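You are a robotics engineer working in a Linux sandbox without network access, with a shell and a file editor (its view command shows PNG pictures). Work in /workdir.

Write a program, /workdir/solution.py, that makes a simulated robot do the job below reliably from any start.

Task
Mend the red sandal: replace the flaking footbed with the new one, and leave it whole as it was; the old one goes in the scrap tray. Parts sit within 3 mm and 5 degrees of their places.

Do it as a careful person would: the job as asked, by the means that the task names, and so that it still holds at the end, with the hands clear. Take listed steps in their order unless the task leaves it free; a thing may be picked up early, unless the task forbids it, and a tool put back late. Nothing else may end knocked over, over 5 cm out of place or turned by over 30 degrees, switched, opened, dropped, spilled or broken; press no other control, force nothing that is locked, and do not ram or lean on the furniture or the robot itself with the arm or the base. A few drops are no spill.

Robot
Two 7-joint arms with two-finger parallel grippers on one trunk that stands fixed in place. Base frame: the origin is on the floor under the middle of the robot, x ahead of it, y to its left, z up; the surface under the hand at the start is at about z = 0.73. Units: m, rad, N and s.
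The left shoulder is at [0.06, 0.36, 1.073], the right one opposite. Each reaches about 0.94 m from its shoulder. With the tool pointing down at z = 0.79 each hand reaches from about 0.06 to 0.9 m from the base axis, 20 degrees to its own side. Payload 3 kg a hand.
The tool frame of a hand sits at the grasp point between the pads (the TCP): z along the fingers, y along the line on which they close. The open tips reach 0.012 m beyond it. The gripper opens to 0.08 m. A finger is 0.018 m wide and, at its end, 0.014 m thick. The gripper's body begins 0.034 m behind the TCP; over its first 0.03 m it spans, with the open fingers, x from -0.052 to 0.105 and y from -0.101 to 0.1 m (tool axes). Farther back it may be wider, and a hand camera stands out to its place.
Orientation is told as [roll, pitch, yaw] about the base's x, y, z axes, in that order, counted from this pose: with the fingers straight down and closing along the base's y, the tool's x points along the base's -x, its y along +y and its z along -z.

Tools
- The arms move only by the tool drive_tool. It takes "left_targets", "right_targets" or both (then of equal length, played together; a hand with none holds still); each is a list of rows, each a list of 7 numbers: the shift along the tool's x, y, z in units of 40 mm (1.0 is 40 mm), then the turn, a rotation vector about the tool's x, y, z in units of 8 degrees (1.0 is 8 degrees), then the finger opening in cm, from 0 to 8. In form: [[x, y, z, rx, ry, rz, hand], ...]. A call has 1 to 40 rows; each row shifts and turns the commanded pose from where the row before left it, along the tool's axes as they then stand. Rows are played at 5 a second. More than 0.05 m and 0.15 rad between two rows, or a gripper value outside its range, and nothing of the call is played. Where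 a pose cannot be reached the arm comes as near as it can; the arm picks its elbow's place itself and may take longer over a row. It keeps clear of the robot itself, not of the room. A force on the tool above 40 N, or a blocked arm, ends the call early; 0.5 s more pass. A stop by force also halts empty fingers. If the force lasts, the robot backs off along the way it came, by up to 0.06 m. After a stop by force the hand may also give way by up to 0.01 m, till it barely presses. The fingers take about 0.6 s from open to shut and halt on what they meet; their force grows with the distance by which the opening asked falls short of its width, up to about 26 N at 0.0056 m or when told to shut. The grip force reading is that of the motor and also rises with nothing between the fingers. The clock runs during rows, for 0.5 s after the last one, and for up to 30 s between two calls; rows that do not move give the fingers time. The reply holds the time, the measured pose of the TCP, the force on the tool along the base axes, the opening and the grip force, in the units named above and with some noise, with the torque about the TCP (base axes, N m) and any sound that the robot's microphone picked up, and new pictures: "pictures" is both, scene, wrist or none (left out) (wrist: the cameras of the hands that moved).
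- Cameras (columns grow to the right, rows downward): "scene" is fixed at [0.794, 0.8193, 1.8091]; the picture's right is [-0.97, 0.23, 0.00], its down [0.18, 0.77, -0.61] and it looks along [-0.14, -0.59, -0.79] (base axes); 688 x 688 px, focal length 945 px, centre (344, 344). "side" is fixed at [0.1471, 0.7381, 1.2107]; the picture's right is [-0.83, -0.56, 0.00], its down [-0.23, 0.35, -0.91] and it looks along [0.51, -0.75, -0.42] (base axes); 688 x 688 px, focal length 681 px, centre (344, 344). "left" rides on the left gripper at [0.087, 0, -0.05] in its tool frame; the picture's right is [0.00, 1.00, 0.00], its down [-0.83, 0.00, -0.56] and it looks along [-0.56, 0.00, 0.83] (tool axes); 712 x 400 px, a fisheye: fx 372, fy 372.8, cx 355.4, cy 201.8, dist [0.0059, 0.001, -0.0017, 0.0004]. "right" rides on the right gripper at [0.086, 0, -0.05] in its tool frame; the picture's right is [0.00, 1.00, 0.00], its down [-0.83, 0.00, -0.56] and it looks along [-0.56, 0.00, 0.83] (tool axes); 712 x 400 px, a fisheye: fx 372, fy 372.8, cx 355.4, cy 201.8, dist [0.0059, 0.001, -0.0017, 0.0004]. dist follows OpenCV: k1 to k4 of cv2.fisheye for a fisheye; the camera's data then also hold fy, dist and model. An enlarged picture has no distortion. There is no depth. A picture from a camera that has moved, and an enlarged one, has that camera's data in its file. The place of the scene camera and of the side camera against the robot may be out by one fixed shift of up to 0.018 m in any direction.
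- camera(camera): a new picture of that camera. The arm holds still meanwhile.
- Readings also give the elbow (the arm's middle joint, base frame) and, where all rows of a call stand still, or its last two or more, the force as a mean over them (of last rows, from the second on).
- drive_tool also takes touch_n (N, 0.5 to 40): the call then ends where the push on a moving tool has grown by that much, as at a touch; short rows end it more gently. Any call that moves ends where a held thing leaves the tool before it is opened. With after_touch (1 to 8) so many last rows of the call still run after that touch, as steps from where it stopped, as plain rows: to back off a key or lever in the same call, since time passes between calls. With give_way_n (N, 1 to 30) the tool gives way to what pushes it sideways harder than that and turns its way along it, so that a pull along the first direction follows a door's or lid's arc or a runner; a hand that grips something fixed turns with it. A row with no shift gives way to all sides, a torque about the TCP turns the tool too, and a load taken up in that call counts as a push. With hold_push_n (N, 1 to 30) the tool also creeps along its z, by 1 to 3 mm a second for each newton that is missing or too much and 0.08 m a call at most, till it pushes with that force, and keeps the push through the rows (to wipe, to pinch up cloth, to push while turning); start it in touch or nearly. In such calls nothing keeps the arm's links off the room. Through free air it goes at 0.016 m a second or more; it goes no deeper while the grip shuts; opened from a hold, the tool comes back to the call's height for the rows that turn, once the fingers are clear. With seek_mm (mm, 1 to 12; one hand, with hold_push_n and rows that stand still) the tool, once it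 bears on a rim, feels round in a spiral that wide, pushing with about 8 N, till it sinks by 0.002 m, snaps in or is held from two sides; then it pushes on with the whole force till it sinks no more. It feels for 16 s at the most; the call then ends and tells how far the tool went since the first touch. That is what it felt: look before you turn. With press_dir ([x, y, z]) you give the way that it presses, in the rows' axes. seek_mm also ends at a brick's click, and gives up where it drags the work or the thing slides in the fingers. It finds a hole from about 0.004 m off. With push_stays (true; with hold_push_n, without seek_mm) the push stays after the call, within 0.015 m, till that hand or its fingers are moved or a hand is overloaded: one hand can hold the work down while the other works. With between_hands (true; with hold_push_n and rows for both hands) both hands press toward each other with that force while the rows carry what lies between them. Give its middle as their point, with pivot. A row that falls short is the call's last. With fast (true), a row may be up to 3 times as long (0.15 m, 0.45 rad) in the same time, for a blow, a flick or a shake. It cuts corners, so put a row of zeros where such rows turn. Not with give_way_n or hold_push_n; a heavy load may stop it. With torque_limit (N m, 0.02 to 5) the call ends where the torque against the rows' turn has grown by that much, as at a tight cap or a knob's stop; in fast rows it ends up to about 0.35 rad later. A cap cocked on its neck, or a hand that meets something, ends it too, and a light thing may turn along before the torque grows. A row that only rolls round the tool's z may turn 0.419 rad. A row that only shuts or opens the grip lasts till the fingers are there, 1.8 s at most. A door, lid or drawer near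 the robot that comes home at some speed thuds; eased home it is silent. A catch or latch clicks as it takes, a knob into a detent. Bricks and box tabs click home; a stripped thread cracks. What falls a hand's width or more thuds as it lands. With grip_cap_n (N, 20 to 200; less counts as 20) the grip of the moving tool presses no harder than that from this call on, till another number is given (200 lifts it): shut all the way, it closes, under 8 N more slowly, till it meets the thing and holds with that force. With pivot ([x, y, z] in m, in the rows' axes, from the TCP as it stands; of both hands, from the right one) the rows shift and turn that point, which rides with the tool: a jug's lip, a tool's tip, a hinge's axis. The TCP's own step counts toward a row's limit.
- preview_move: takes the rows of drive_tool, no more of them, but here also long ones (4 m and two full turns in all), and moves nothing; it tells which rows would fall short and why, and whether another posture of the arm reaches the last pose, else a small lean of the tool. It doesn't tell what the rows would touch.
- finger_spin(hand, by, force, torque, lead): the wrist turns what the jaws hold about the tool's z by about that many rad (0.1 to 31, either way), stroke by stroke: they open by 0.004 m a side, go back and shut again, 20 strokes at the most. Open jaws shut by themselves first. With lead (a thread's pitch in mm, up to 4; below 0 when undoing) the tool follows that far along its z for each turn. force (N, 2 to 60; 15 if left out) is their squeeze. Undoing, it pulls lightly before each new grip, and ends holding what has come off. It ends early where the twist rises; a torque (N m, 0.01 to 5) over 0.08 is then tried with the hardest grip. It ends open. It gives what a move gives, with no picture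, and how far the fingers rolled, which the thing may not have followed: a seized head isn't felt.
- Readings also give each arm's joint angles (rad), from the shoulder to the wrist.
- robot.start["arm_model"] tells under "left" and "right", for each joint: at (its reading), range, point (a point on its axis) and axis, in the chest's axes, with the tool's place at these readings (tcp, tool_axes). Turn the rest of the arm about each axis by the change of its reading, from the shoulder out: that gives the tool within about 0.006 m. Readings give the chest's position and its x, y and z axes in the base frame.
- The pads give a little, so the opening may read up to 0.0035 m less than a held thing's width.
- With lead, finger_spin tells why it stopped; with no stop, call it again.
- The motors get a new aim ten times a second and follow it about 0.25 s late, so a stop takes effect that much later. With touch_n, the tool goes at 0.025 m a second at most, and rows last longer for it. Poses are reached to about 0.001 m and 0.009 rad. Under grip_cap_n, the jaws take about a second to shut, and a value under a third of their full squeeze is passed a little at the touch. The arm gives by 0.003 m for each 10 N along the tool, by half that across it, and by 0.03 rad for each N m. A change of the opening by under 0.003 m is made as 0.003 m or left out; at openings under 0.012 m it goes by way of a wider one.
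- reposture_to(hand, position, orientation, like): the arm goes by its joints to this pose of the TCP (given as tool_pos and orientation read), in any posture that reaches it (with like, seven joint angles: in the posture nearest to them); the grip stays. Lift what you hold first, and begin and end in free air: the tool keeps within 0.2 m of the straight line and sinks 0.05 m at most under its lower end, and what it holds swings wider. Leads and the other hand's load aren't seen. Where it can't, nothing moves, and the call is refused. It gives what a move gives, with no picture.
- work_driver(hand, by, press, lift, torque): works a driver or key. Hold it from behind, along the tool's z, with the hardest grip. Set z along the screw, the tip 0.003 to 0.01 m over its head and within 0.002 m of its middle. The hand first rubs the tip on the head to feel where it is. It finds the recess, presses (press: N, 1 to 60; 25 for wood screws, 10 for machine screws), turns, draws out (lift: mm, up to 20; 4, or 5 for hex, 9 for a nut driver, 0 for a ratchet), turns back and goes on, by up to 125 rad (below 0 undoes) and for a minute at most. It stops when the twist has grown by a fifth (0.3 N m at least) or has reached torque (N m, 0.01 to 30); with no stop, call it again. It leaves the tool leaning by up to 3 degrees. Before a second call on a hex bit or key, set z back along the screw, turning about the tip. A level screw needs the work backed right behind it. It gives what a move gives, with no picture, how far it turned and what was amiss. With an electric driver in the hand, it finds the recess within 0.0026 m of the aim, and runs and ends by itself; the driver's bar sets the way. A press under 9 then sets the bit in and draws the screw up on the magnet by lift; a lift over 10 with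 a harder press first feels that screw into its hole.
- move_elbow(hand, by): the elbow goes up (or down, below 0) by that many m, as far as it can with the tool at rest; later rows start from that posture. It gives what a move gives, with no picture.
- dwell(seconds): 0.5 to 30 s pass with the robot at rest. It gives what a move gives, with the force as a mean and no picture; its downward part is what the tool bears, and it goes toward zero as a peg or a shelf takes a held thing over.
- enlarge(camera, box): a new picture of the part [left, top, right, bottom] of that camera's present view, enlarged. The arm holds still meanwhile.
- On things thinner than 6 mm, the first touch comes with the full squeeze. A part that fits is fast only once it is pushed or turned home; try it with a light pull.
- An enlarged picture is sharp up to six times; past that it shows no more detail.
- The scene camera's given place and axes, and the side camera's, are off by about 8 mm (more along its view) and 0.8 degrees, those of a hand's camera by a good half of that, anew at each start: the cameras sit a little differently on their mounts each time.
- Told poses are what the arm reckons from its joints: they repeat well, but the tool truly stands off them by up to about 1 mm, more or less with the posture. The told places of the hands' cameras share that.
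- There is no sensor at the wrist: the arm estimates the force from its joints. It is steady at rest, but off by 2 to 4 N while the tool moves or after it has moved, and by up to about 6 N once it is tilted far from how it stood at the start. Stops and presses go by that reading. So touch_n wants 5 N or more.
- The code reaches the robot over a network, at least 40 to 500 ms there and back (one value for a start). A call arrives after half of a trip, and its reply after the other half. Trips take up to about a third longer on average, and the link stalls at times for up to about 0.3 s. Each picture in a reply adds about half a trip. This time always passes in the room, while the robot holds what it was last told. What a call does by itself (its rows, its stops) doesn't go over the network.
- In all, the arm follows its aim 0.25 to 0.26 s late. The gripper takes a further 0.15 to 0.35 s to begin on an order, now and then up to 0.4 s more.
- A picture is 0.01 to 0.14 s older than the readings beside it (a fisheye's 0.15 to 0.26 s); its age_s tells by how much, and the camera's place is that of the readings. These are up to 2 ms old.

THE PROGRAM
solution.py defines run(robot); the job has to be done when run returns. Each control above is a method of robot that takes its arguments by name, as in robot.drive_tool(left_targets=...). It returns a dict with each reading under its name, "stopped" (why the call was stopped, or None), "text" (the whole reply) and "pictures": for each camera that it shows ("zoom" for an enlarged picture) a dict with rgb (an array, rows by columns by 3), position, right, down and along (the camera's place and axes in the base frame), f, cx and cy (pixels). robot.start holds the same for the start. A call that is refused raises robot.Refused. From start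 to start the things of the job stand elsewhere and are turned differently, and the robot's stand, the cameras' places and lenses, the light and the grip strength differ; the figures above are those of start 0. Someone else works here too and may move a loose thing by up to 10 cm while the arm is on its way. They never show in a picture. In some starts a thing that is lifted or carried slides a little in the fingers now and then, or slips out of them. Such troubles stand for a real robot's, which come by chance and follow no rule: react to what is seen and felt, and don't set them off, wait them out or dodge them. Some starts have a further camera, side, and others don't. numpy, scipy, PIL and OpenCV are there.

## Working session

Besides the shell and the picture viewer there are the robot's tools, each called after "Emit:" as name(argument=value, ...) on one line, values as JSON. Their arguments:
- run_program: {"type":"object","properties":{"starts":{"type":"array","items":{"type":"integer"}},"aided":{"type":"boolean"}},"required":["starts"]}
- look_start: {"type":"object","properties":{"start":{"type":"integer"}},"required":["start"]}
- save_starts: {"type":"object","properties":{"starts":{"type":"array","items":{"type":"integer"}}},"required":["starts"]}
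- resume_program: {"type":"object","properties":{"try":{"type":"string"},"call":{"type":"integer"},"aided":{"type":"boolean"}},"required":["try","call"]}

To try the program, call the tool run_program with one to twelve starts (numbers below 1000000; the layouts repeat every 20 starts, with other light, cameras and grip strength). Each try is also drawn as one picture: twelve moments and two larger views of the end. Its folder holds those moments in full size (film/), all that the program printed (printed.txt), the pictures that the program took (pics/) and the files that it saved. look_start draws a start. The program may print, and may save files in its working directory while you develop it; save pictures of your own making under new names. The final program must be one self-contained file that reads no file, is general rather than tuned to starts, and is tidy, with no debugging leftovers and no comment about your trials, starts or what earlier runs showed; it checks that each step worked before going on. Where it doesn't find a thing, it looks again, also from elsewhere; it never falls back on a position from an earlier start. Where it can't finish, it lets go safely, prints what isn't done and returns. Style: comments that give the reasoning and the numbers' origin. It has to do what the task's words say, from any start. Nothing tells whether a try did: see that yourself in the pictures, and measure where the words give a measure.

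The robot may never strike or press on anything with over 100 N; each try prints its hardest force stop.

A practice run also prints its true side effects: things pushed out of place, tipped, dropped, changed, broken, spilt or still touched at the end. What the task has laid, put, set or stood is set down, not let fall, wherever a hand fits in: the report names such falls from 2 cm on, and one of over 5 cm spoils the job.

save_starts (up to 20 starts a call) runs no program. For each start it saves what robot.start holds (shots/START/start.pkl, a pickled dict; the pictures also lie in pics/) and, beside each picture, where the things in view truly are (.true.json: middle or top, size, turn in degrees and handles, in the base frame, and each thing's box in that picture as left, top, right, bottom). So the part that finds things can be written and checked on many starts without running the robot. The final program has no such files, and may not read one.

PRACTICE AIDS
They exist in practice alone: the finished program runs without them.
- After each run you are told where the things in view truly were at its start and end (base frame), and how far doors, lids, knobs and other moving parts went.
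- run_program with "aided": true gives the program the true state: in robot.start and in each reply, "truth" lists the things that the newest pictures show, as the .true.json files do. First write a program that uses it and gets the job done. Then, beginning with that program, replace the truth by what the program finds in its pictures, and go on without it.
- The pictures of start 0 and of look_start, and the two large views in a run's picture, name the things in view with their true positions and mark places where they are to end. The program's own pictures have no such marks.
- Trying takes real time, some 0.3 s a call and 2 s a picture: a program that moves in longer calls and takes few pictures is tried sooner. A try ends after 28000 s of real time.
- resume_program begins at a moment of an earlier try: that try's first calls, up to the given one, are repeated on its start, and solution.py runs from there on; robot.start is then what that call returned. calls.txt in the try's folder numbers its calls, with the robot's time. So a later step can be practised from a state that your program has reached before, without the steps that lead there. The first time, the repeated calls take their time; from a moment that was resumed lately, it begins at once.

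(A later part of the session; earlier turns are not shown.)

```bash
cd /workdir/runs; cat > /workdir/dev/lg.sh <<'E'
#!/bin/bash
# lg.sh run from-pattern n
grep -v 'fit.*detect\|reposture\|gaps\|settle\|clearance\|ELBOW' /workdir/runs/$1/spy.txt | awk -v p="$2" -v k="${4:-1}" '$0~p{c++} c>=k' | cut -c1-${W:-170} | head -$3
E
chmod +x /workdir/dev/lg.sh; echo == 0; ../dev/lg.sh 024_start0 FAULT 45 2; echo == 2; ../dev/lg.sh 024_start2 'missed the toe' 16; echo == 4;  ../dev/lg.sh 024_start4 FAULT 12 2;  echo == 6; ../dev/lg.sh 024_start6 FAULT 42 2
```

```text
== 0
[374 672s] FAULT ('put_on', 'right front', 'drop', 0.5, 1) [ 0.581 -0.035  0.78 ]
[376 674s]   shut right gap 0.0 gf 20.4
[377 674s]    now [([0.581, -0.036, 0.736], 44.0, 0), ([0.565, 0.135, 0.736], -2.0, 0), ([0.4, -0.045, 0.736], 14.0, 0), ([0.475, 0.12, 0.736], -1.0, 0)]
[377 674s]   !! put_on induced slip
[377 674s] recover ['the right front cap'] real 786
[378 676s]   shut right gap 0.0 gf 20.1
[379 678s] find ['the right front cap'] real 787
[394 698s]   DETECT the right front cap sup 0.57 [ 0.58  -0.037  0.732] err [-0.5 -1.   2.2] yaw 122/44 tilt 0/0
[408 724s]   DETECT the right front cap sup 0.58 [ 0.581 -0.037  0.732] err [-0.3 -0.6  2.3] yaw 115/44 tilt 0/0
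[408 724s] put_on ['the right front cap'] real 845
[408 724s]   !! put_on no grip on the right front cap serves
[408 724s] recover ['the right front cap'] real 845
[408 724s] find ['the right front cap'] real 845
[422 748s]   DETECT the right front cap sup 0.61 [ 0.581 -0.036  0.732] err [-0.4 -0.2  2.1] yaw 117/44 tilt 0/0
[436 772s]   DETECT the right front cap sup 0.60 [ 0.581 -0.036  0.732] err [-0.5 -0.3  2.2] yaw 119/44 tilt 0/0
[436 772s] put_on ['the right front cap'] real 886
[436 772s]   !! put_on no grip on the right front cap serves
[436 772s] recover ['the right front cap'] real 886
[436 772s] find ['the right front cap'] real 886
[450 796s]   DETECT the right front cap sup 0.60 [ 0.581 -0.036  0.732] err [-0.4 -0.4  2.1] yaw 124/44 tilt 0/0
[464 820s]   DETECT the right front cap sup 0.60 [ 0.581 -0.036  0.732] err [-0.4 -0.4  1.8] yaw 112/44 tilt 0/0
[464 820s] put_on ['the right front cap'] real 936
[464 820s]   !! put_on no grip on the right front cap serves
[464 820s] recover ['the right front cap'] real 937
[464 820s] find ['the right front cap'] real 937
[478 844s]   DETECT the right front cap sup 0.57 [ 0.58  -0.037  0.732] err [-0.5 -0.7  1.6] yaw 126/44 tilt 0/0
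[492 868s]   DETECT the right front cap sup 0.62 [ 0.581 -0.036  0.732] err [-0.3 -0.5  1.7] yaw 119/44 tilt 0/0
[492 868s] put_on ['the right front cap'] real 981
[492 868s]   !! put_on no grip on the right front cap serves
[492 868s] recover ['the right front cap'] real 981
[492 868s] find ['the right front cap'] real 981
[506 891s]   DETECT the right front cap sup 0.61 [ 0.581 -0.037  0.732] err [-0.2 -0.7  2.1] yaw 123/44 tilt 0/0
[520 917s]   DETECT the right front cap sup 0.57 [ 0.581 -0.037  0.732] err [-0.4 -0.7  1.8] yaw 123/44 tilt 0/0
[520 917s] put_on ['the right front cap'] real 1030
[525 926s]   fit 324 track brass cap sup 0.64 moved [ 0.6 -0.1 -0.7] [-0. -0. -0.] err [ 0.2 -0.8  1.1] yaw 123/44 tilt 0/0
[527 933s]   creep right  at [ 0.584 -0.04   0.748] [  0. -18. 123.] off [ 0.6 -0.9  0.7] F 1.4
[529 936s]   shut right gap 12.7 gf 26.1
[533 942s]   fit 325 see_hold brass cap sup 0.61 moved [ 0.2 -0.3  0. ] [0. 0. 0.] err [ 0.3 -1.7  1.2] yaw 88/9 tilt 0/0
[533 942s]   fit 326 see_hold brass cap sup 0.62 moved [-0.7 -0.2  0.7] [ 0.  -0.2  0. ] err [ 0.3 -0.6  0.8] yaw 88/9 tilt 0/0
[533 942s]   fit 327 track red sandal sole sup 0.57 moved [-0.4  0.2  0.7] [ 0.1 -0.3 -0.2] err [-0.3  0.5  0.7] yaw -2/-2 tilt 0/0
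[538 951s]   creep right  at [ 0.553 -0.031  0.775] [  0. -18.  88.] off [ 0.3 -0.5 -0.5] F 2.3
[543 956s]     ['heard: snap']
[543 957s]   press right F 10.2 [ 0.5532 -0.0316  0.7735]
[548 962s]   fit 328 track red sandal sole sup 0.56 moved [-0.2  0.3 -0.3] [-0.  -0.1  0. ] err [-0.5 -0.2  0.5] yaw -2/-2 tilt 0/0
[548 962s]   fit 329 put_on brass cap sup 0.61 moved [ 0.7  0.2 -0.3] [-1.5  0.2  0. ] err [0.2 0.4 0.4] yaw 88/10 tilt 2/0
== 2
[337 608s]   !! put_on the fingers missed the toe strap
[337 608s] recover ['the toe strap'] real 750
[338 610s] find ['the toe strap'] real 751
[348 625s]   DETECT the toe strap sup 0.79 [0.768 0.019 0.73 ] err [-0.3 -0.6 -0.6] yaw -5/-5 tilt 0/0
[354 643s]     preview: left hand would fall short: row 2 (row 2: the arm is stretched; short by 0.021 m and 1.012 rad; no clear posture reaches the last pose from here; 
[356 649s]     preview: right hand would fall short: row 2 (row 2: the arm is stretched; short by 0.022 m and 0.087 rad; no clear posture reaches the last pose from here;
[357 649s]     preview: right hand would fall short: row 1 (row 1: the arm is stretched; short by 0.028 m and 0.017 rad; no clear posture reaches the last pose from here;
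[360 653s]   DETECT the toe strap sup 0.75 [0.767 0.019 0.728] err [-0.6 -1.4 -2.1] yaw -5/-5 tilt 0/0
[360 653s] put_on ['the toe strap'] real 804
[360 653s]   !! put_on no grip on the toe strap serves
[360 653s] recover ['the toe strap'] real 804
[360 653s] find ['the toe strap'] real 804
[366 666s]     preview: left hand would fall short: row 1, 2 (row 1: the arm is stretched; short by 0.012 m and 0.506 rad; no clear posture reaches the last pose from her
[367 666s]     preview: left hand would fall short: row 1, 2, 3 (row 1: the arm is stretched; short by 0.017 m and 0.96 rad; another posture of the arm reaches the last p
[372 676s]     preview: right hand would fall short: row 1, 2 (row 1: the arm is stretched; short by 0.009 m and 0.541 rad; no clear posture reaches the last pose from he
[373 676s]     preview: right hand would fall short: row 1, 2, 3 (row 1: the arm is stretched; short by 0.015 m and 0.96 rad; another posture of the arm reaches the last 
== 4
[301 466s] FAULT ('put_on', 'new', 'drop', 0.7, 1) [0.536 0.148 0.772]
[303 469s]   shut left gap 0.0 gf 21.9
[304 469s]    now [([0.536, 0.148, 0.732], 0.0, 0)]
[304 469s]   !! put_on induced slip
[304 469s] recover ['the new footbed'] real 622
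[305 470s]   shut left gap 0.0 gf 22.1
[306 472s] find ['the new footbed'] real 623
[315 480s]   DETECT the new footbed sup 0.69 [0.536 0.147 0.73 ] err [-0.5 -0.8  0. ] yaw 0/0 tilt 0/0
[324 497s]   DETECT the new footbed sup 0.78 [0.536 0.148 0.73 ] err [-0.5 -0.2  0.4] yaw 1/0 tilt 0/0
[324 497s] put_on ['the new footbed'] real 664
[324 497s]   !! put_on no grip on the new footbed serves
[324 497s] recover ['the new footbed'] real 664
== 6
[275 416s] FAULT ('scrap', 'old', 'move', 'tray', (-0.06, 0.05, 10))
[275 416s] scrap ['the old footbed'] real 570
[280 424s]   fit 97 track red sandal sole sup 0.61 moved [-0.4 -0.7  0.2] [ 0.1  0.2 -0.6] err [0.8 0.4 0.4] yaw -2/-1 tilt 0/0
[282 430s]   creep right  at [ 0.478 -0.001  0.755] [-0.  0. -2.] off [-0.2  0.1 -0.4] F 0.2
[283 432s]   shut right gap 60.5 gf 41.4
[286 437s]   fit 98 see_hold flaking footbed sup 0.67 moved [0.2 0.4 0. ] [0.  0.3 0.1] err [ 0.6 -0.3  0.7] yaw -1/-1 tilt 0/0
[286 437s]   fit 99 see_hold flaking footbed sup 0.67 moved [ 0.2  0.4 -0.2] [0.  0.1 0.1] err [ 0.6 -0.3  1. ] yaw -1/-1 tilt 0/0
[286 437s]   fit 100 track scrap tray sup 0.07 moved [-0.3 -4.1  0. ] [ 0.   0.  -3.8] err [-60.4  45.9   0.6] yaw 175/-101 tilt 0/0
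[286 437s]   !! scrap the scrap tray is not where it was
[286 437s] recover ['the old footbed'] real 586
[287 438s]   shut right gap 60.5 gf 40.6
[287 438s] find ['the scrap tray'] real 586
[290 441s]     ['left hand out of reach, approached as far as the arm can: row 20 (row 20: the arm would meet the other arm; short by 0.03 m and 0.105 rad)']
[290 447s]   !! find the left hand fell short
[290 447s]   !! recover the left hand fell short
[290 447s] recover ['the old footbed'] real 599
[291 448s]   shut right gap 60.5 gf 40.8
[291 448s] find ['the scrap tray'] real 599
[297 455s]   DETECT the scrap tray sup 0.55 [ 0.615 -0.253  0.726] err [ 2.3 -4.  -4.1] yaw 170/-101 tilt 0/0
[303 462s]   DETECT the scrap tray sup 0.55 [ 0.615 -0.253  0.726] err [ 1.8 -4.5 -4. ] yaw 170/-101 tilt 0/0
[303 462s]   fit 107 track scrap tray sup 0.49 moved [0.5 3.9 0. ] [ 0.   0.  -0.4] err [ 2.4 -0.5  0.6] yaw 169/-101 tilt 0/0
[303 462s] unload ['right'] real 619
[307 468s]   fit 108 see_hold flaking footbed sup 0.60 moved [-0. -0. -0.] [-0.   0.1 -0. ] err [0.6 0.1 0.3] yaw -10/-10 tilt 0/1
[307 468s]   fit 109 see_hold flaking footbed sup 0.60 moved [-0.  -0.  -0.3] [ 0.  -0.1  0. ] err [0.5 0.1 0.6] yaw -10/-10 tilt 1/1
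[308 470s]   creep right  at [ 0.593 -0.249  0.75 ] [  0.   0. -11.] off [0.2 0.4 0.6] F 1.4
[311 473s] find ['the old footbed'] real 629
[320 483s]   DETECT the old footbed sup 0.41 [0.5   0.002 0.737] err [-115.1  250.5    3.1] yaw -1/-10 tilt 6/0
[332 499s]   DETECT the old footbed sup 0.44 [0.501 0.002 0.731] err [-114.4  250.6   -2.9] yaw -1/-10 tilt 0/0
[344 536s]   DETECT the old footbed sup 0.28 [0.501 0.001 0.745] err [-114.2  250.1   11.4] yaw -1/-10 tilt 0/0
[344 536s]   !! find the old footbed is not to be found
[344 536s]   !! recover the old footbed is not to be found
[344 536s] recover ['the old footbed'] real 728
[344 536s] find ['the old footbed'] real 728
[355 554s]   DETECT the old footbed sup 0.40 [0.499 0.003 0.738] err [-115.8  252.     4.9] yaw -1/-10 tilt 3/0
[367 573s]   DETECT the old footbed sup 0.62 [0.622 0.34  0.748] err [  6.7 589.   14.3] yaw -0/-10 tilt 0/0
[380 614s]   DETECT the old footbed sup 0.65 [0.624 0.34  0.745] err [  8.5 588.5  11.8] yaw 0/-10 tilt 0/0
[380 614s] scrap ['the old footbed'] real 859
[381 614s]     preview: left hand would fall short: row 5 (row 5: the arm is stretched; short by 0.014 m and 0.0 rad; no clear posture reaches the last pose from here; it
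[386 624s]   fit 158 track flaking footbed sup 0.78 moved [-0.2  1.8  0.9] [-0.   0.1 -0.1] err [  8.3 590.4  12.7] yaw 0/-10 tilt 0/0
[388 630s]   creep left  at [0.599 0.338 0.758] [ -0. -15.   0.] off [ 0.3  0.5 -0.4] F 1.1
[389 632s]   shut left gap 59.8 gf 41.0
[390 634s]   !! scrap the left hand finds no clear way
```

```bash
cd /workdir/runs; echo == 1; W=200 ../dev/lg.sh 024_start1 '] scrap' 14;  echo == 3; ../dev/lg.sh 024_start3 FAULT 14 2; echo == 8; ../dev/lg.sh 024_start8 FAULT 14 2;  echo == 9; ../dev/lg.sh 024_start9 FAULT 10 1; W=200 ../dev/lg.sh 024_start9 'no grip' 28 4 | tail -22; echo == 10; ../dev/lg.sh 024_start10 FAULT 12 1; grep -H 'passed its limit' 024*/spy.txt | cut -c1-130
```

```text
== 1
[257 433s] scrap ['the old footbed'] real 623
[262 438s]   fit 89 track red sandal sole sup 0.62 moved [ 0.4 -0.1  0.3] [ 0.2 -0.   0.1] err [0.5 0.1 0.7] yaw -1/-1 tilt 0/0
[264 444s]   creep right  at [ 0.476 -0.003  0.762] [ -0. -15.  -1.] off [-0.4  0.1  0. ] F -0.3
[265 444s]    ## moved red sandal sole [0.501, 0.0, 0.747] [0.511, 0.0, 0.747]
[265 446s]   shut right gap 56.3 gf 26.6
[265 446s]   !! scrap the fingers missed the old footbed
[265 446s] recover ['the old footbed'] real 630
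[267 449s] find ['the sandal'] real 632
[279 466s]   DETECT the sandal sup 0.58 [0.512 0.    0.73 ] err [ 0.6  0.  -0. ] yaw -1/-1 tilt 0/0
[292 485s]   DETECT the sandal sup 0.62 [0.511 0.    0.732] err [0.2 0.4 1.5] yaw -1/-1 tilt 0/0
[292 485s]   fit 96 track red sandal sole sup 0.62 moved [0. 0. 0.] [ 0. -0. -0.] err [0.2 0.4 1.5] yaw -1/-1 tilt 0/0
[292 485s] find ['the old footbed'] real 664
[303 503s]   DETECT the old footbed sup 0.63 [0.512 0.    0.749] err [0.8 0.3 0.7] yaw -1/-1 tilt 0/0
[312 520s]   DETECT the old footbed sup 0.63 [ 0.512 -0.     0.75 ] err [ 0.7 -0.   1.4] yaw -1/-1 tilt 0/0
== 3
[322 568s] FAULT ('put_on', 'pad', 'drop', 0.85, 1) [ 0.4   -0.004  0.772]
[324 571s]   shut right gap 0.0 gf 31.3
[325 571s]    now [([0.4, -0.003, 0.761], -159.0, 180)]
[325 571s]   !! put_on induced slip
[325 571s] recover ['the heel pad'] real 698
[326 573s]   shut right gap 0.0 gf 30.8
[327 575s] find ['the heel pad'] real 700
[339 586s]   DETECT the heel pad sup 0.29 [0.385 0.006 0.747] err [ -8.7   5.1 -12.4] yaw -32/-159 tilt 77/180
[351 610s]   DETECT the heel pad sup 0.41 [ 0.4   -0.003  0.77 ] err [-0.2 -0.1  1.5] yaw 28/-159 tilt 180/180
[367 646s]   DETECT the heel pad sup 0.28 [ 0.381 -0.007  0.749] err [-12.1  -3.  -11.4] yaw 11/-159 tilt 82/180
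[367 646s]   !! find the heel pad is not to be found
[367 646s]   !! recover the heel pad is not to be found
[367 646s] recover ['the heel pad'] real 819
[367 646s] find ['the heel pad'] real 819
== 8
[187 313s] FAULT ('set_aside', 'right rear', 'drop', 0.2, 1) [ 0.446 -0.043  0.832]
[189 315s]   shut right gap 0.0 gf 18.0
[190 315s]    now [([0.555, -0.047, 0.763], -1.0, 0), ([0.55, 0.122, 0.736], -1.0, 0), ([0.46, -0.057, 0.736], 64.0, 180), ([0.4, 0.091, 0.736], 0.0, 0)]
[190 315s]   !! set_aside induced slip
[190 315s] recover ['the right rear cap'] real 519
[191 316s]   shut right gap 0.0 gf 18.0
[192 318s] find ['the right rear cap'] real 520
[207 336s]   DETECT the right rear cap sup 0.44 [ 0.46  -0.057  0.734] err [-0.  -0.2  4.1] yaw 118/64 tilt 0/180
[219 355s]   DETECT the right rear cap sup 0.43 [ 0.46  -0.057  0.733] err [-0.1 -0.5  3.1] yaw 120/64 tilt 0/180
[219 355s] set_aside ['the right rear cap'] real 579
[219 355s]   !! set_aside no grip on the right rear cap serves
[219 355s] recover ['the right rear cap'] real 580
[219 355s] find ['the right rear cap'] real 580
[231 377s]   DETECT the right rear cap sup 0.49 [ 0.46  -0.057  0.733] err [-0.1 -0.4  2.8] yaw 119/64 tilt 0/180
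== 9
[361 608s] FAULT ('put_on', 'right rear', 'drop', 0.8, 1) [ 0.429 -0.051  0.827]
[363 611s]   shut right gap 0.0 gf 21.8
[364 611s]    now [([0.553, -0.059, 0.763], -1.0, 0), ([0.521, 0.09, 0.736], -1.0, 0), ([0.416, -0.062, 0.736], -115.0, 180), ([0.475, 0.091, 0.736], -1.0, 0)]
[364 611s]   !! put_on induced slip
[364 611s] recover ['the right rear cap'] real 746
[365 612s]   shut right gap 0.0 gf 21.5
[366 614s] find ['the right rear cap'] real 747
[378 629s]   DETECT the right rear cap sup 0.43 [ 0.415 -0.061  0.734] err [-0.8  1.2  3.6] yaw 86/-115 tilt 0/180
[392 651s]   DETECT the right rear cap sup 0.46 [ 0.415 -0.061  0.743] err [-0.7  0.9  1.2] yaw 30/-115 tilt 180/180
[392 651s] stand_up ['the right rear cap'] real 812
[452 748s]   !! stand_up no grip on the right rear cap serves
[452 748s]   !! recover no grip on the right rear cap serves
[452 748s] recover ['the right rear cap'] real 909
[452 748s] find ['the right rear cap'] real 909
[467 772s]   DETECT the right rear cap sup 0.42 [ 0.415 -0.061  0.743] err [-0.7  0.9  0.9] yaw -6/-115 tilt 180/180
[479 794s]   DETECT the right rear cap sup 0.44 [ 0.415 -0.061  0.733] err [-0.7  1.   3.4] yaw 23/-115 tilt 0/180
[498 830s]   DETECT the right rear cap sup 0.45 [ 0.416 -0.061  0.743] err [-0.5  0.8  1.3] yaw -5/-115 tilt 180/180
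[498 830s] stand_up ['the right rear cap'] real 995
[498 830s]   !! stand_up no grip on the right rear cap serves
[498 830s]   !! recover no grip on the right rear cap serves
[498 830s] recover ['the right rear cap'] real 995
[498 830s] find ['the right rear cap'] real 995
[513 855s]   DETECT the right rear cap sup 0.42 [ 0.415 -0.061  0.743] err [-0.7  0.9  1.1] yaw 1/-115 tilt 180/180
[528 878s]   DETECT the right rear cap sup 0.44 [ 0.415 -0.061  0.743] err [-0.8  0.7  1.1] yaw 27/-115 tilt 180/180
[528 878s] stand_up ['the right rear cap'] real 1039
[533 889s]   fit 309 track brass cap sup 0.43 moved [ 0.3 -0.1  0.9] [ 0. -0. -0.] err [-0.5  0.6  2. ] yaw 27/-115 tilt 180/180
[535 896s]   creep right  at [ 0.408 -0.066  0.747] [ -0.  40. 207.] off [-1.  -0.6  0.1] F 2.7
[537 898s]   shut right gap 12.6 gf 28.1
[541 907s]   fit 310 see_hold brass cap sup 0.49 moved [ 0.2 -0.3  0. ] [ 0.  -0.6 -0.1] err [ 0.1 -0.2  0.7] yaw -62/173 tilt 120/120
[541 907s]   fit 311 see_hold brass cap sup 0.65 moved [ 0.6 -0.3 -0.1] [  0.1 -11.6   0.1] err [ 0.  -0.1  1.8] yaw -63/173 tilt 108/120
[542 911s]   creep right  at [ 0.416 -0.092  0.752] [  0.  -9. 117.] off [ 0.  -0.3 -0.2] F 0.6
[546 914s] find ['the right rear cap'] real 1063
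== 10
[181 310s] FAULT ('set_aside', 'ankle', 'drop', 0.1, 1) [0.411 0.012 0.774]
[183 312s]   shut right gap 0.0 gf 13.4
[184 312s]    now [([0.388, -0.003, 0.776], -11.0, 28)]
[184 312s]   !! set_aside induced slip
[184 312s] recover ['the ankle strap'] real 483
[185 314s]   shut right gap 0.0 gf 13.9
[186 316s] find ['the ankle strap'] real 485
[209 348s]   DETECT the ankle strap sup 0.18 [0.423 0.015 0.748] err [34.7 18.4  4.4] yaw -2/-11 tilt 0/28
[221 375s]   DETECT the ankle strap sup 0.17 [0.42  0.014 0.753] err [32.4 17.3  9.3] yaw -3/-11 tilt 0/28
[237 427s]   DETECT the ankle strap sup 0.18 [0.422 0.016 0.748] err [34.2 18.8  3.9] yaw -2/-11 tilt 0/28
[237 427s]   !! find the ankle strap is not to be found
[237 427s]   !! recover the ankle strap is not to be found
024_start2/spy.txt:[69 142s]     ['heard: pop', 'stopped in row 5 (right hand): the force on the tool passed its limit at 40 N (th
024_start9/spy.txt:[579 969s]     ['stopped in row 1 (right hand): the force on the tool passed its limit at 40 N (the readings ar
```

```bash
cd /workdir; ls; wc src/*; ls runs | tail -20
```

```text
dev
pics
runs
shots
solution.py
src
start0
  214  1081  8625 src/a_geom.py
  115   858  6294 src/b_parts.py
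  315  2204 17289 src/c_view.py
  245  1501 12030 src/d_hand.py
  143  1059  8229 src/e_scene.py
  586  3860 31013 src/f_job.py
 1618 10563 83480 total
020_start5
020_start6
020_start7
020_start8
020_start9
021_start2
022_start2
023_start2
024_start0
024_start1
024_start10
024_start11
024_start2
024_start3
024_start4
024_start5
024_start6
024_start7
024_start8
024_start9
```

```bash
cd /workdir; cat src/a_geom.py src/b_parts.py
```

```text
from contextlib import suppress
from itertools import islice

import cv2
import numpy as np
from scipy.ndimage import gaussian_filter1d
from scipy.spatial import Delaunay, cKDTree
from scipy.spatial.transform import Rotation

MM = 1e-3
DEG = np.pi / 180
UP = np.array([0.0, 0.0, 1.0])
TABLE_HEIGHT = 0.73


# ---------------------------------------------------------------------------------------------
# Poses: 4 x 4 matrices, metres
# ---------------------------------------------------------------------------------------------

def shift(x=0.0, y=0.0, z=0.0):
    T = np.eye(4)
    T[:3, 3] = x, y, z
    return T


def turn(x=0.0, y=0.0, z=0.0):
    """Turn by a rotation vector."""
    T = np.eye(4)
    T[:3, :3] = Rotation.from_rotvec([x, y, z]).as_matrix()
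    return T


def step(d):
    """Three shifts and a rotation vector as a pose."""
    return shift(*d[:3]) @ turn(*d[3:6])


def inv(T):
    return np.linalg.inv(T)


def apply(T, points):
    return np.asarray(points) @ T[:3, :3].T + T[:3, 3]


def unit(v):
    return v / np.maximum(np.linalg.norm(v, axis=-1, keepdims=True), 1e-12)


def wrap(angle, middle=0.0):
    return (angle - middle + np.pi) % (2 * np.pi) - np.pi + middle


def heading(T):
    """The yaw, taken from the y axis, which stays level when a part topples."""
    return np.arctan2(-T[0, 1], T[1, 1])


def lean(T):
    """Angle between a pose's z axis and the vertical."""
    return np.arccos(np.clip(T[2, 2], -1, 1))


def distance(A, B):
    return np.linalg.norm(A[:3, 3] - B[:3, 3])


def angle(A, B):
    return Rotation.from_matrix(A[:3, :3].T @ B[:3, :3]).magnitude()


# ---------------------------------------------------------------------------------------------
# Meshes. A solid is (vertices in mm, triangles, a colour for each triangle).
# ---------------------------------------------------------------------------------------------

# Paints. BLANK faces take up room and hide things, but their edges are not looked for.
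ANY, RED, CREAM, BROWN, BLUE, BRASS, GREY, DARK, WHITE, TABLE, BLANK = range(11)


def loft(rings, colours, closed=False, ends=None):
    """Skin over cross-sections (sections x points x 3). The colours broadcast over
    (section, point); ends that do not join up are capped with fans."""
    rings = np.asarray(rings, float)
    n, m = rings.shape[:2]
    i, j = np.meshgrid(np.arange(n if closed else n - 1), np.arange(m), indexing='ij')
    a, b = i * m + j, i * m + (j + 1) % m
    c, d = (i + 1) % n * m + (j + 1) % m, (i + 1) % n * m + j
    faces = np.concatenate([np.stack([a, b, c], -1), np.stack([a, c, d], -1)]).reshape(-1, 3)
    colours = np.broadcast_to(colours, i.shape)
    paint = np.tile(colours.ravel(), 2)
    vertices = rings.reshape(-1, 3)
    if not closed:
        k, last = np.arange(m), (n - 1) * m
        vertices = np.vstack([vertices, rings[0].mean(0), rings[-1].mean(0)])
        faces = np.vstack([faces, np.c_[(k + 1) % m, k, np.full(m, n * m)],
                           np.c_[last + k, last + (k + 1) % m, np.full(m, n * m + 1)]])
        paint = np.r_[paint, np.repeat(ends or colours[[0, -1], 0], m)]
    return vertices, faces, paint


def circle(x, y, radius, n=20):
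    a = np.arange(n) * 2 * np.pi / n
    return np.c_[x + radius * np.cos(a), y + radius * np.sin(a)]


def level(outline, z):
    return np.c_[outline, np.full(len(outline), z)]


def lathe(profile, colour, x=0.0, y=0.0, n=24):
    """Round solid from (radius, height) pairs."""
    return loft([level(circle(x, y, r, n), z) for r, z in profile], colour)


def block(x, y, z, colour):
    outline = [(x[0], y[0]), (x[1], y[0]), (x[1], y[1]), (x[0], y[1])]
    return loft([level(outline, z[0]), level(outline, z[1])], colour)


def plate(outline, holes, z, top, side):
    """Flat solid with holes between two heights; all outlines run anticlockwise."""
    loops = [np.asarray(outline, float)] + [hole[::-1] for hole in holes]
    points = np.vstack(loops)
    n = len(points)
    triangles = Delaunay(points).simplices
    contours = [loop.astype(np.float32) for loop in loops]
    inside = [sum(cv2.pointPolygonTest(c, tuple(middle), False) > 0 for c in contours) == 1
              for middle in points[triangles].mean(1)]
    triangles = triangles[inside]
    first = np.cumsum([0] + [len(loop) for loop in loops])
    a = np.arange(n)
    b = np.concatenate([np.roll(a[lo:hi], -1) for lo, hi in zip(first, first[1:])])
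    faces = np.vstack([triangles + n, triangles[:, ::-1], np.c_[a, b, b + n], np.c_[a, b + n, a + n]])
    paint = np.r_[np.full(2 * len(triangles), top), np.full(2 * n, side)]
    return np.vstack([level(points, z[0]), level(points, z[1])]), faces, paint


def moved(solid, x=0.0, y=0.0, z=0.0):
    return (solid[0] + [x, y, z],) + solid[1:]


def mirrored(solid):
    return (solid[0] * [1, -1, 1],) + solid[1:]


class Mesh:
    """Solids joined into one rigid shape, with points along its edges (for fitting it to
    pictures) and over its skin (for the search by colour and for clearance)."""

    def __init__(self, solids, spacing, creases=False):
        self.solids = solids
        vertices, faces, count = [], [], 0
        for v, f, _ in solids:
            outward = np.linalg.det(v[f]).sum() > 0
            vertices.append(v * MM)
            faces.append((f if outward else f[:, ::-1]) + count)
            count += len(v)
        self.vertices, self.faces = np.vstack(vertices), np.vstack(faces)
        self.paint = np.concatenate([solid[2] for solid in solids])
        corners = self.vertices[self.faces]
        cross = np.cross(corners[:, 1] - corners[:, 0], corners[:, 2] - corners[:, 0])
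        self.normals, self.middles = unit(cross), corners.mean(1)
        self.centre = (self.vertices.min(0) + self.vertices.max(0)) / 2
        self.radius = np.linalg.norm(self.vertices - self.centre, axis=1).max()
        self._sample_edges(spacing * MM, creases)
        self._sample_skin(corners, np.linalg.norm(cross, axis=1))
        points = np.vstack([self.vertices, self.points, self.skin])
        self.cloud = points[np.unique(np.round(points / (3 * MM)), axis=0, return_index=True)[1]]

    def toppled(self, pitch):
        """The pose in which it rests on z = 0, turned by an angle about its y axis."""
        T = turn(y=pitch)
        return shift(self.centre[0] - apply(T, self.centre)[0], 0, -apply(T, self.vertices)[:, 2].min()) @ T

    def _sample_edges(self, spacing, creases):
        ends = np.sort(self.faces[:, [[0, 1], [1, 2], [2, 0]]].reshape(-1, 2), axis=1)
        order = np.lexsort(ends.T)
        twin = np.flatnonzero((ends[order[1:]] == ends[order[:-1]]).all(1))
        ends, sides = ends[order[twin]], np.c_[order[twin], order[twin + 1]] // 3
        bend = (self.normals[sides[:, 0]] * self.normals[sides[:, 1]]).sum(1)
        painted = (self.paint[sides[:, 0]] != self.paint[sides[:, 1]]) | (creases & (bend < np.cos(35 * DEG)))
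        keep = (painted | (bend < np.cos(2 * DEG))) & (self.paint[sides] != BLANK).all(1)
        ends, sides, painted = ends[keep], sides[keep], painted[keep]
        along = self.vertices[ends[:, 1]] - self.vertices[ends[:, 0]]
        length = np.linalg.norm(along, axis=1)
        count = np.ceil(length / spacing + 1e-9).astype(int)
        edge = np.repeat(np.arange(len(ends)), count)
        part = np.concatenate([(np.arange(k) + 0.5) / k for k in count])
        self.points = self.vertices[ends[edge, 0]] + part[:, None] * along[edge]
        self.tangents, self.sides = unit(along)[edge], sides[edge]
        self.lengths, self.painted = (length / count)[edge], painted[edge]

    def _sample_skin(self, corners, areas, n=1500):
        random = np.random.default_rng(0)
        self.skin_faces = random.choice(len(areas), n, p=areas / areas.sum())
        self.skin = np.einsum('nk,nkj->nj', random.dirichlet([1, 1, 1], n), corners[self.skin_faces])


def hidden(points, triangles):
    """Which points, in a camera's frame, lie more than 0.7 mm behind one of the triangles."""
    a, b, c = triangles[:, 0], triangles[:, 1], triangles[:, 2]
    normal = np.cross(b - a, c - a)
    offset = (normal * a).sum(1)
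    facing = offset < 0
    a, b, c, normal, offset = (v[facing] for v in (a, b, c, normal, offset))
    rays = unit(points)
    within = np.ones((len(points), len(a)), bool)
    for p, q in ((a, b), (b, c), (c, a)):
        within &= rays @ np.cross(p, q).T <= 0
    i, j = np.nonzero(within)
    depth = offset[j] / np.minimum((rays[i] * normal[j]).sum(1), -1e-20)
    covered = np.zeros(len(points), bool)
    covered[i[depth < np.linalg.norm(points[i], axis=1) - 0.7 * MM]] = True
    return covered
# ---------------------------------------------------------------------------------------------
# The things of the job. All sizes are in mm and were measured in the hand cameras' pictures.
# Each thing's origin is the middle of its underside; x points to the toe.
# ---------------------------------------------------------------------------------------------

POSTS = [(-60, 49), (55, 58), (-60, -49), (55, -58)]
SOLE_TOP, FOOTBED_TOP, TAB_TOP = 19, 24, 27
OUTLINE = np.array([pair.split(',') for pair in """
    122.5,7.1 120.9,12.4 117.3,18.2 111.3,24.6 103.2,31.6 96,36.5 88.3,40.6 80.5,43.1
    72.5,44.4 68.8,46.6 67.1,49.2 65.7,51.7 65.2,59.8 63.9,63.4 61.7,65.6 59.4,67.4 54.4,68.5
    49.3,66.8 45.9,63.5 44.5,59.6 44.3,52.4 43.6,49.3 42,46.3 39.2,44.1 1.3,30.7 -16.7,25.7
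    -26.2,23.8 -36.9,24.1 -42.4,25.3 -46.1,27.1 -48.1,30.1 -49.5,33.2 -49.4,49.5 -50.9,54.3
    -53.7,57.2 -57.1,59.1 -60.4,59.4 -64.2,58.7 -67.1,56.5 -69.5,53.6 -70.4,49.9 -70.8,41.4
    -72.4,38.5 -74.7,35.7 -79.5,34.1 -92.2,34.3 -99,33 -106.3,29.8 -112.9,24.3 -117.2,18.8
    -120.2,12.8 -122.3,4.9 -122.5,-2.4 -121.6,-8.5 -119.5,-14.5 -116.5,-19.9 -112.1,-25.2
    -106.1,-30 -98.8,-33.1 -91.6,-34.3 -79.5,-34.1 -75.2,-35.6 -73,-37.9 -71,-40.9 -70.4,-50
    -69.6,-53.6 -66.7,-56.9 -63.8,-58.8 -60.8,-59.4 -57.8,-59.2 -54.9,-58 -52.5,-56.3
    -50.9,-54 -49.6,-50.9 -49.5,-39.5 -48.2,-35.3 -46.1,-32.9 -43.3,-30.8 -40,-30.3
    -36.4,-30.1 -25,-31.9 38.2,-45.6 41.1,-47.4 43.3,-50.5 44.3,-53.5 44.6,-60.2 46.5,-64.5
    50.4,-67.4 55.3,-68.6 60.6,-66.9 62.7,-64.9 64.5,-62.6 65.5,-59 65.5,-48.7 67.8,-43.8
    71.4,-41.3 80.5,-38.3 87.7,-34.8 94.8,-30.1 102.9,-23.1 110.6,-15.3 117.7,-6.3 121.4,0.8
    """.split()], float)


def subdivided(outline, longest):
    return np.vstack([np.linspace(a, b, int(np.linalg.norm(b - a) // longest) + 1, endpoint=False)
                      for a, b in zip(outline, np.roll(outline, -1, axis=0))])


def post_solid(x=0.0, y=0.0):
    return lathe([(2.8, 0), (2.8, 12), (1.5, 15)], BRASS, x, y, n=12)


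def sole_solids():
    """The footbed's outline with a scalloped waist, on a thin dark outsole, with four posts."""
    x, y = subdivided(OUTLINE, 6).T
    waist = np.where((x > -45) & (x < 40), 20.8 + (x + 10) ** 2 / 75, np.inf)
    outline = np.c_[x, np.clip(y, -waist, waist)]
    return ([plate(outline, [], (4, SOLE_TOP), BROWN, RED), block((-105, 90), (-19, 19), (0, 4), BLANK)]
            + [moved(post_solid(*post), z=SOLE_TOP) for post in POSTS])


def footbed_solids(paint):
    holes = [circle(x, y, 3.5, 12) for x, y in POSTS] + [circle(-90, 0, 8.9)]
    vertices, faces, paints = plate(subdivided(OUTLINE, 9), holes, (0.2, 4.9), paint, ANY)
    toe = (vertices[faces, 0].mean(1) > 66) & (paints == paint)
    return [(vertices, faces, np.where(toe, RED, paints))]


def tab_solids(x, y, root, back, front):
    """A strap's two flat tabs, each with a hole for a post at (x, +-y)."""
    a = np.linspace(0.15, np.pi - 0.15, 11)
    end = np.c_[x + 10.5 * np.cos(a), y + 10.5 * np.sin(a)]
    outline = subdivided(np.vstack([[(back, root), (front, root)], end]), 8)
    tab = plate(outline, [circle(x, y, 3.55, 12)], (0, 3), RED, RED)
    return [tab, mirrored(tab)]


def toe_strap_solids():
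    """An arch that widens towards its top, with a pale stripe down the middle."""
    u = np.linspace(0, np.pi, 29)
    u -= 0.175 * np.sin(4 * u)
    y, z = 45 * np.sign(np.cos(u)) * abs(np.cos(u)) ** 0.66, 40.7 * abs(np.sin(u)) ** 0.85
    along = unit(np.gradient(np.c_[y, z], axis=0))
    inner = np.c_[y - 2.2 * along[:, 1], np.maximum(z + 2.2 * along[:, 0], 0)]
    half = 14.6 + 4.4 * z / 40.7
    rings = [np.c_[k * half, y, z] for k in (-1, -0.34, 0.34, 1)] + [np.c_[k * half, inner] for k in (1, -1)]
    return [loft(np.stack(rings, 1), [RED, WHITE, RED, RED, DARK, RED])] + tab_solids(0, 58, 44, -14.8, 14.8)


def band_solid(path, z, closed=False):
    """Upright leather, 1.9 mm thick and lined inside, along an anticlockwise path."""
    along = unit(np.roll(path, -1, axis=0) - np.roll(path, 1, axis=0) if closed else np.gradient(path, axis=0))
    inner = path - 1.9 * along[:, ::-1] * [1, -1]
    rings = [level(path, z[0]), level(path, z[1]), level(inner, z[1]), level(inner, z[0])]
    return loft(np.stack(rings, 1), [RED, RED, DARK, RED], closed)


def ankle_strap_solids():
    """A heel cup, two uprights and an oval ring with a buckle."""
    ring = band_solid(circle(0, 0, 1, 36) * [41.2, 31.2] + [1, 0], (52, 64), closed=True)
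    heel = circle(0, 0, 1, 36)[9:28] * [37.6, 33.1] + [-3.9, 0]
    cup = band_solid(np.vstack([[(32, 30.9), (2, 33)], heel, [(2, -33), (32, -30.9)]]), (0, 23.7))
    upright = loft([level([(x, y), (x + 14, y), (x + 14, y - 1.9), (x, y - 1.9)], z)
                    for x, y, z in [(-3.4, 32.9, 23.7), (-5.4, 32, 52)]], [RED, RED, DARK, RED], ends=(BLANK, BLANK))
    buckle = block((7, 26), (-36, -30), (49, 65), BLANK)
    return [ring, cup, upright, mirrored(upright), buckle] + tab_solids(18, 49, 31, 2.6, 33.1)


def tray_solids():
    """A shallow pan with a rolled rim. Its foot is rounded and in shadow, so it shows no edge."""
    def rim(inset, z):
        corner = circle(135, 78.5, 14 - inset, 16)[:5]
        return level(np.vstack([corner, corner[::-1] * [-1, 1], -corner, corner[::-1] * [1, -1]]), z)
    rings = [rim(9, 0), rim(1.5, 25), rim(0, 27), rim(1.5, 29), rim(4, 29), rim(11, 4)]
    return [loft(rings, [[BLANK]] + [[GREY]] * 4, ends=(GREY, GREY))]


def finger_solids():
    """One finger in the tool frame, its pad's face at y = 0: a dark pad on a white shank."""
    corner = circle(4, 6.6, 4.8, 16)[:5]
    half = np.vstack([[(8.8, -6.2)], corner])
    profile = np.vstack([half, half[::-1] * [-1, 1]])
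    n = len(profile)
    tip = loft([np.insert(profile, 1, y, axis=1) for y in (0, 9.3, 14.1)],
               [[DARK] * n, [WHITE] * (n - 1) + [BLANK]], ends=(DARK, WHITE))
    shank = loft([level([(-9, a), (9, a), (9, b), (-9, b)], z) for a, b, z in [(8.3, 16, -6.3), (20, 36, -34)]], BLANK)
    return [tip, shank]


CAP_PROFILE = [(0.3, 8), (2.9, 8), (2.9, 0), (6.8, 0), (6.8, 8), (6.6, 10.1), (3.6, 11.7), (0.5, 12.1)]
PAD_PROFILE = [(8, 0), (8, 5), (17.7, 5), (17.9, 13.6), (10, 14.6), (1, 15)]

FINGER = Mesh(finger_solids(), 1.0)
POST = Mesh([post_solid()], 0.7)
```

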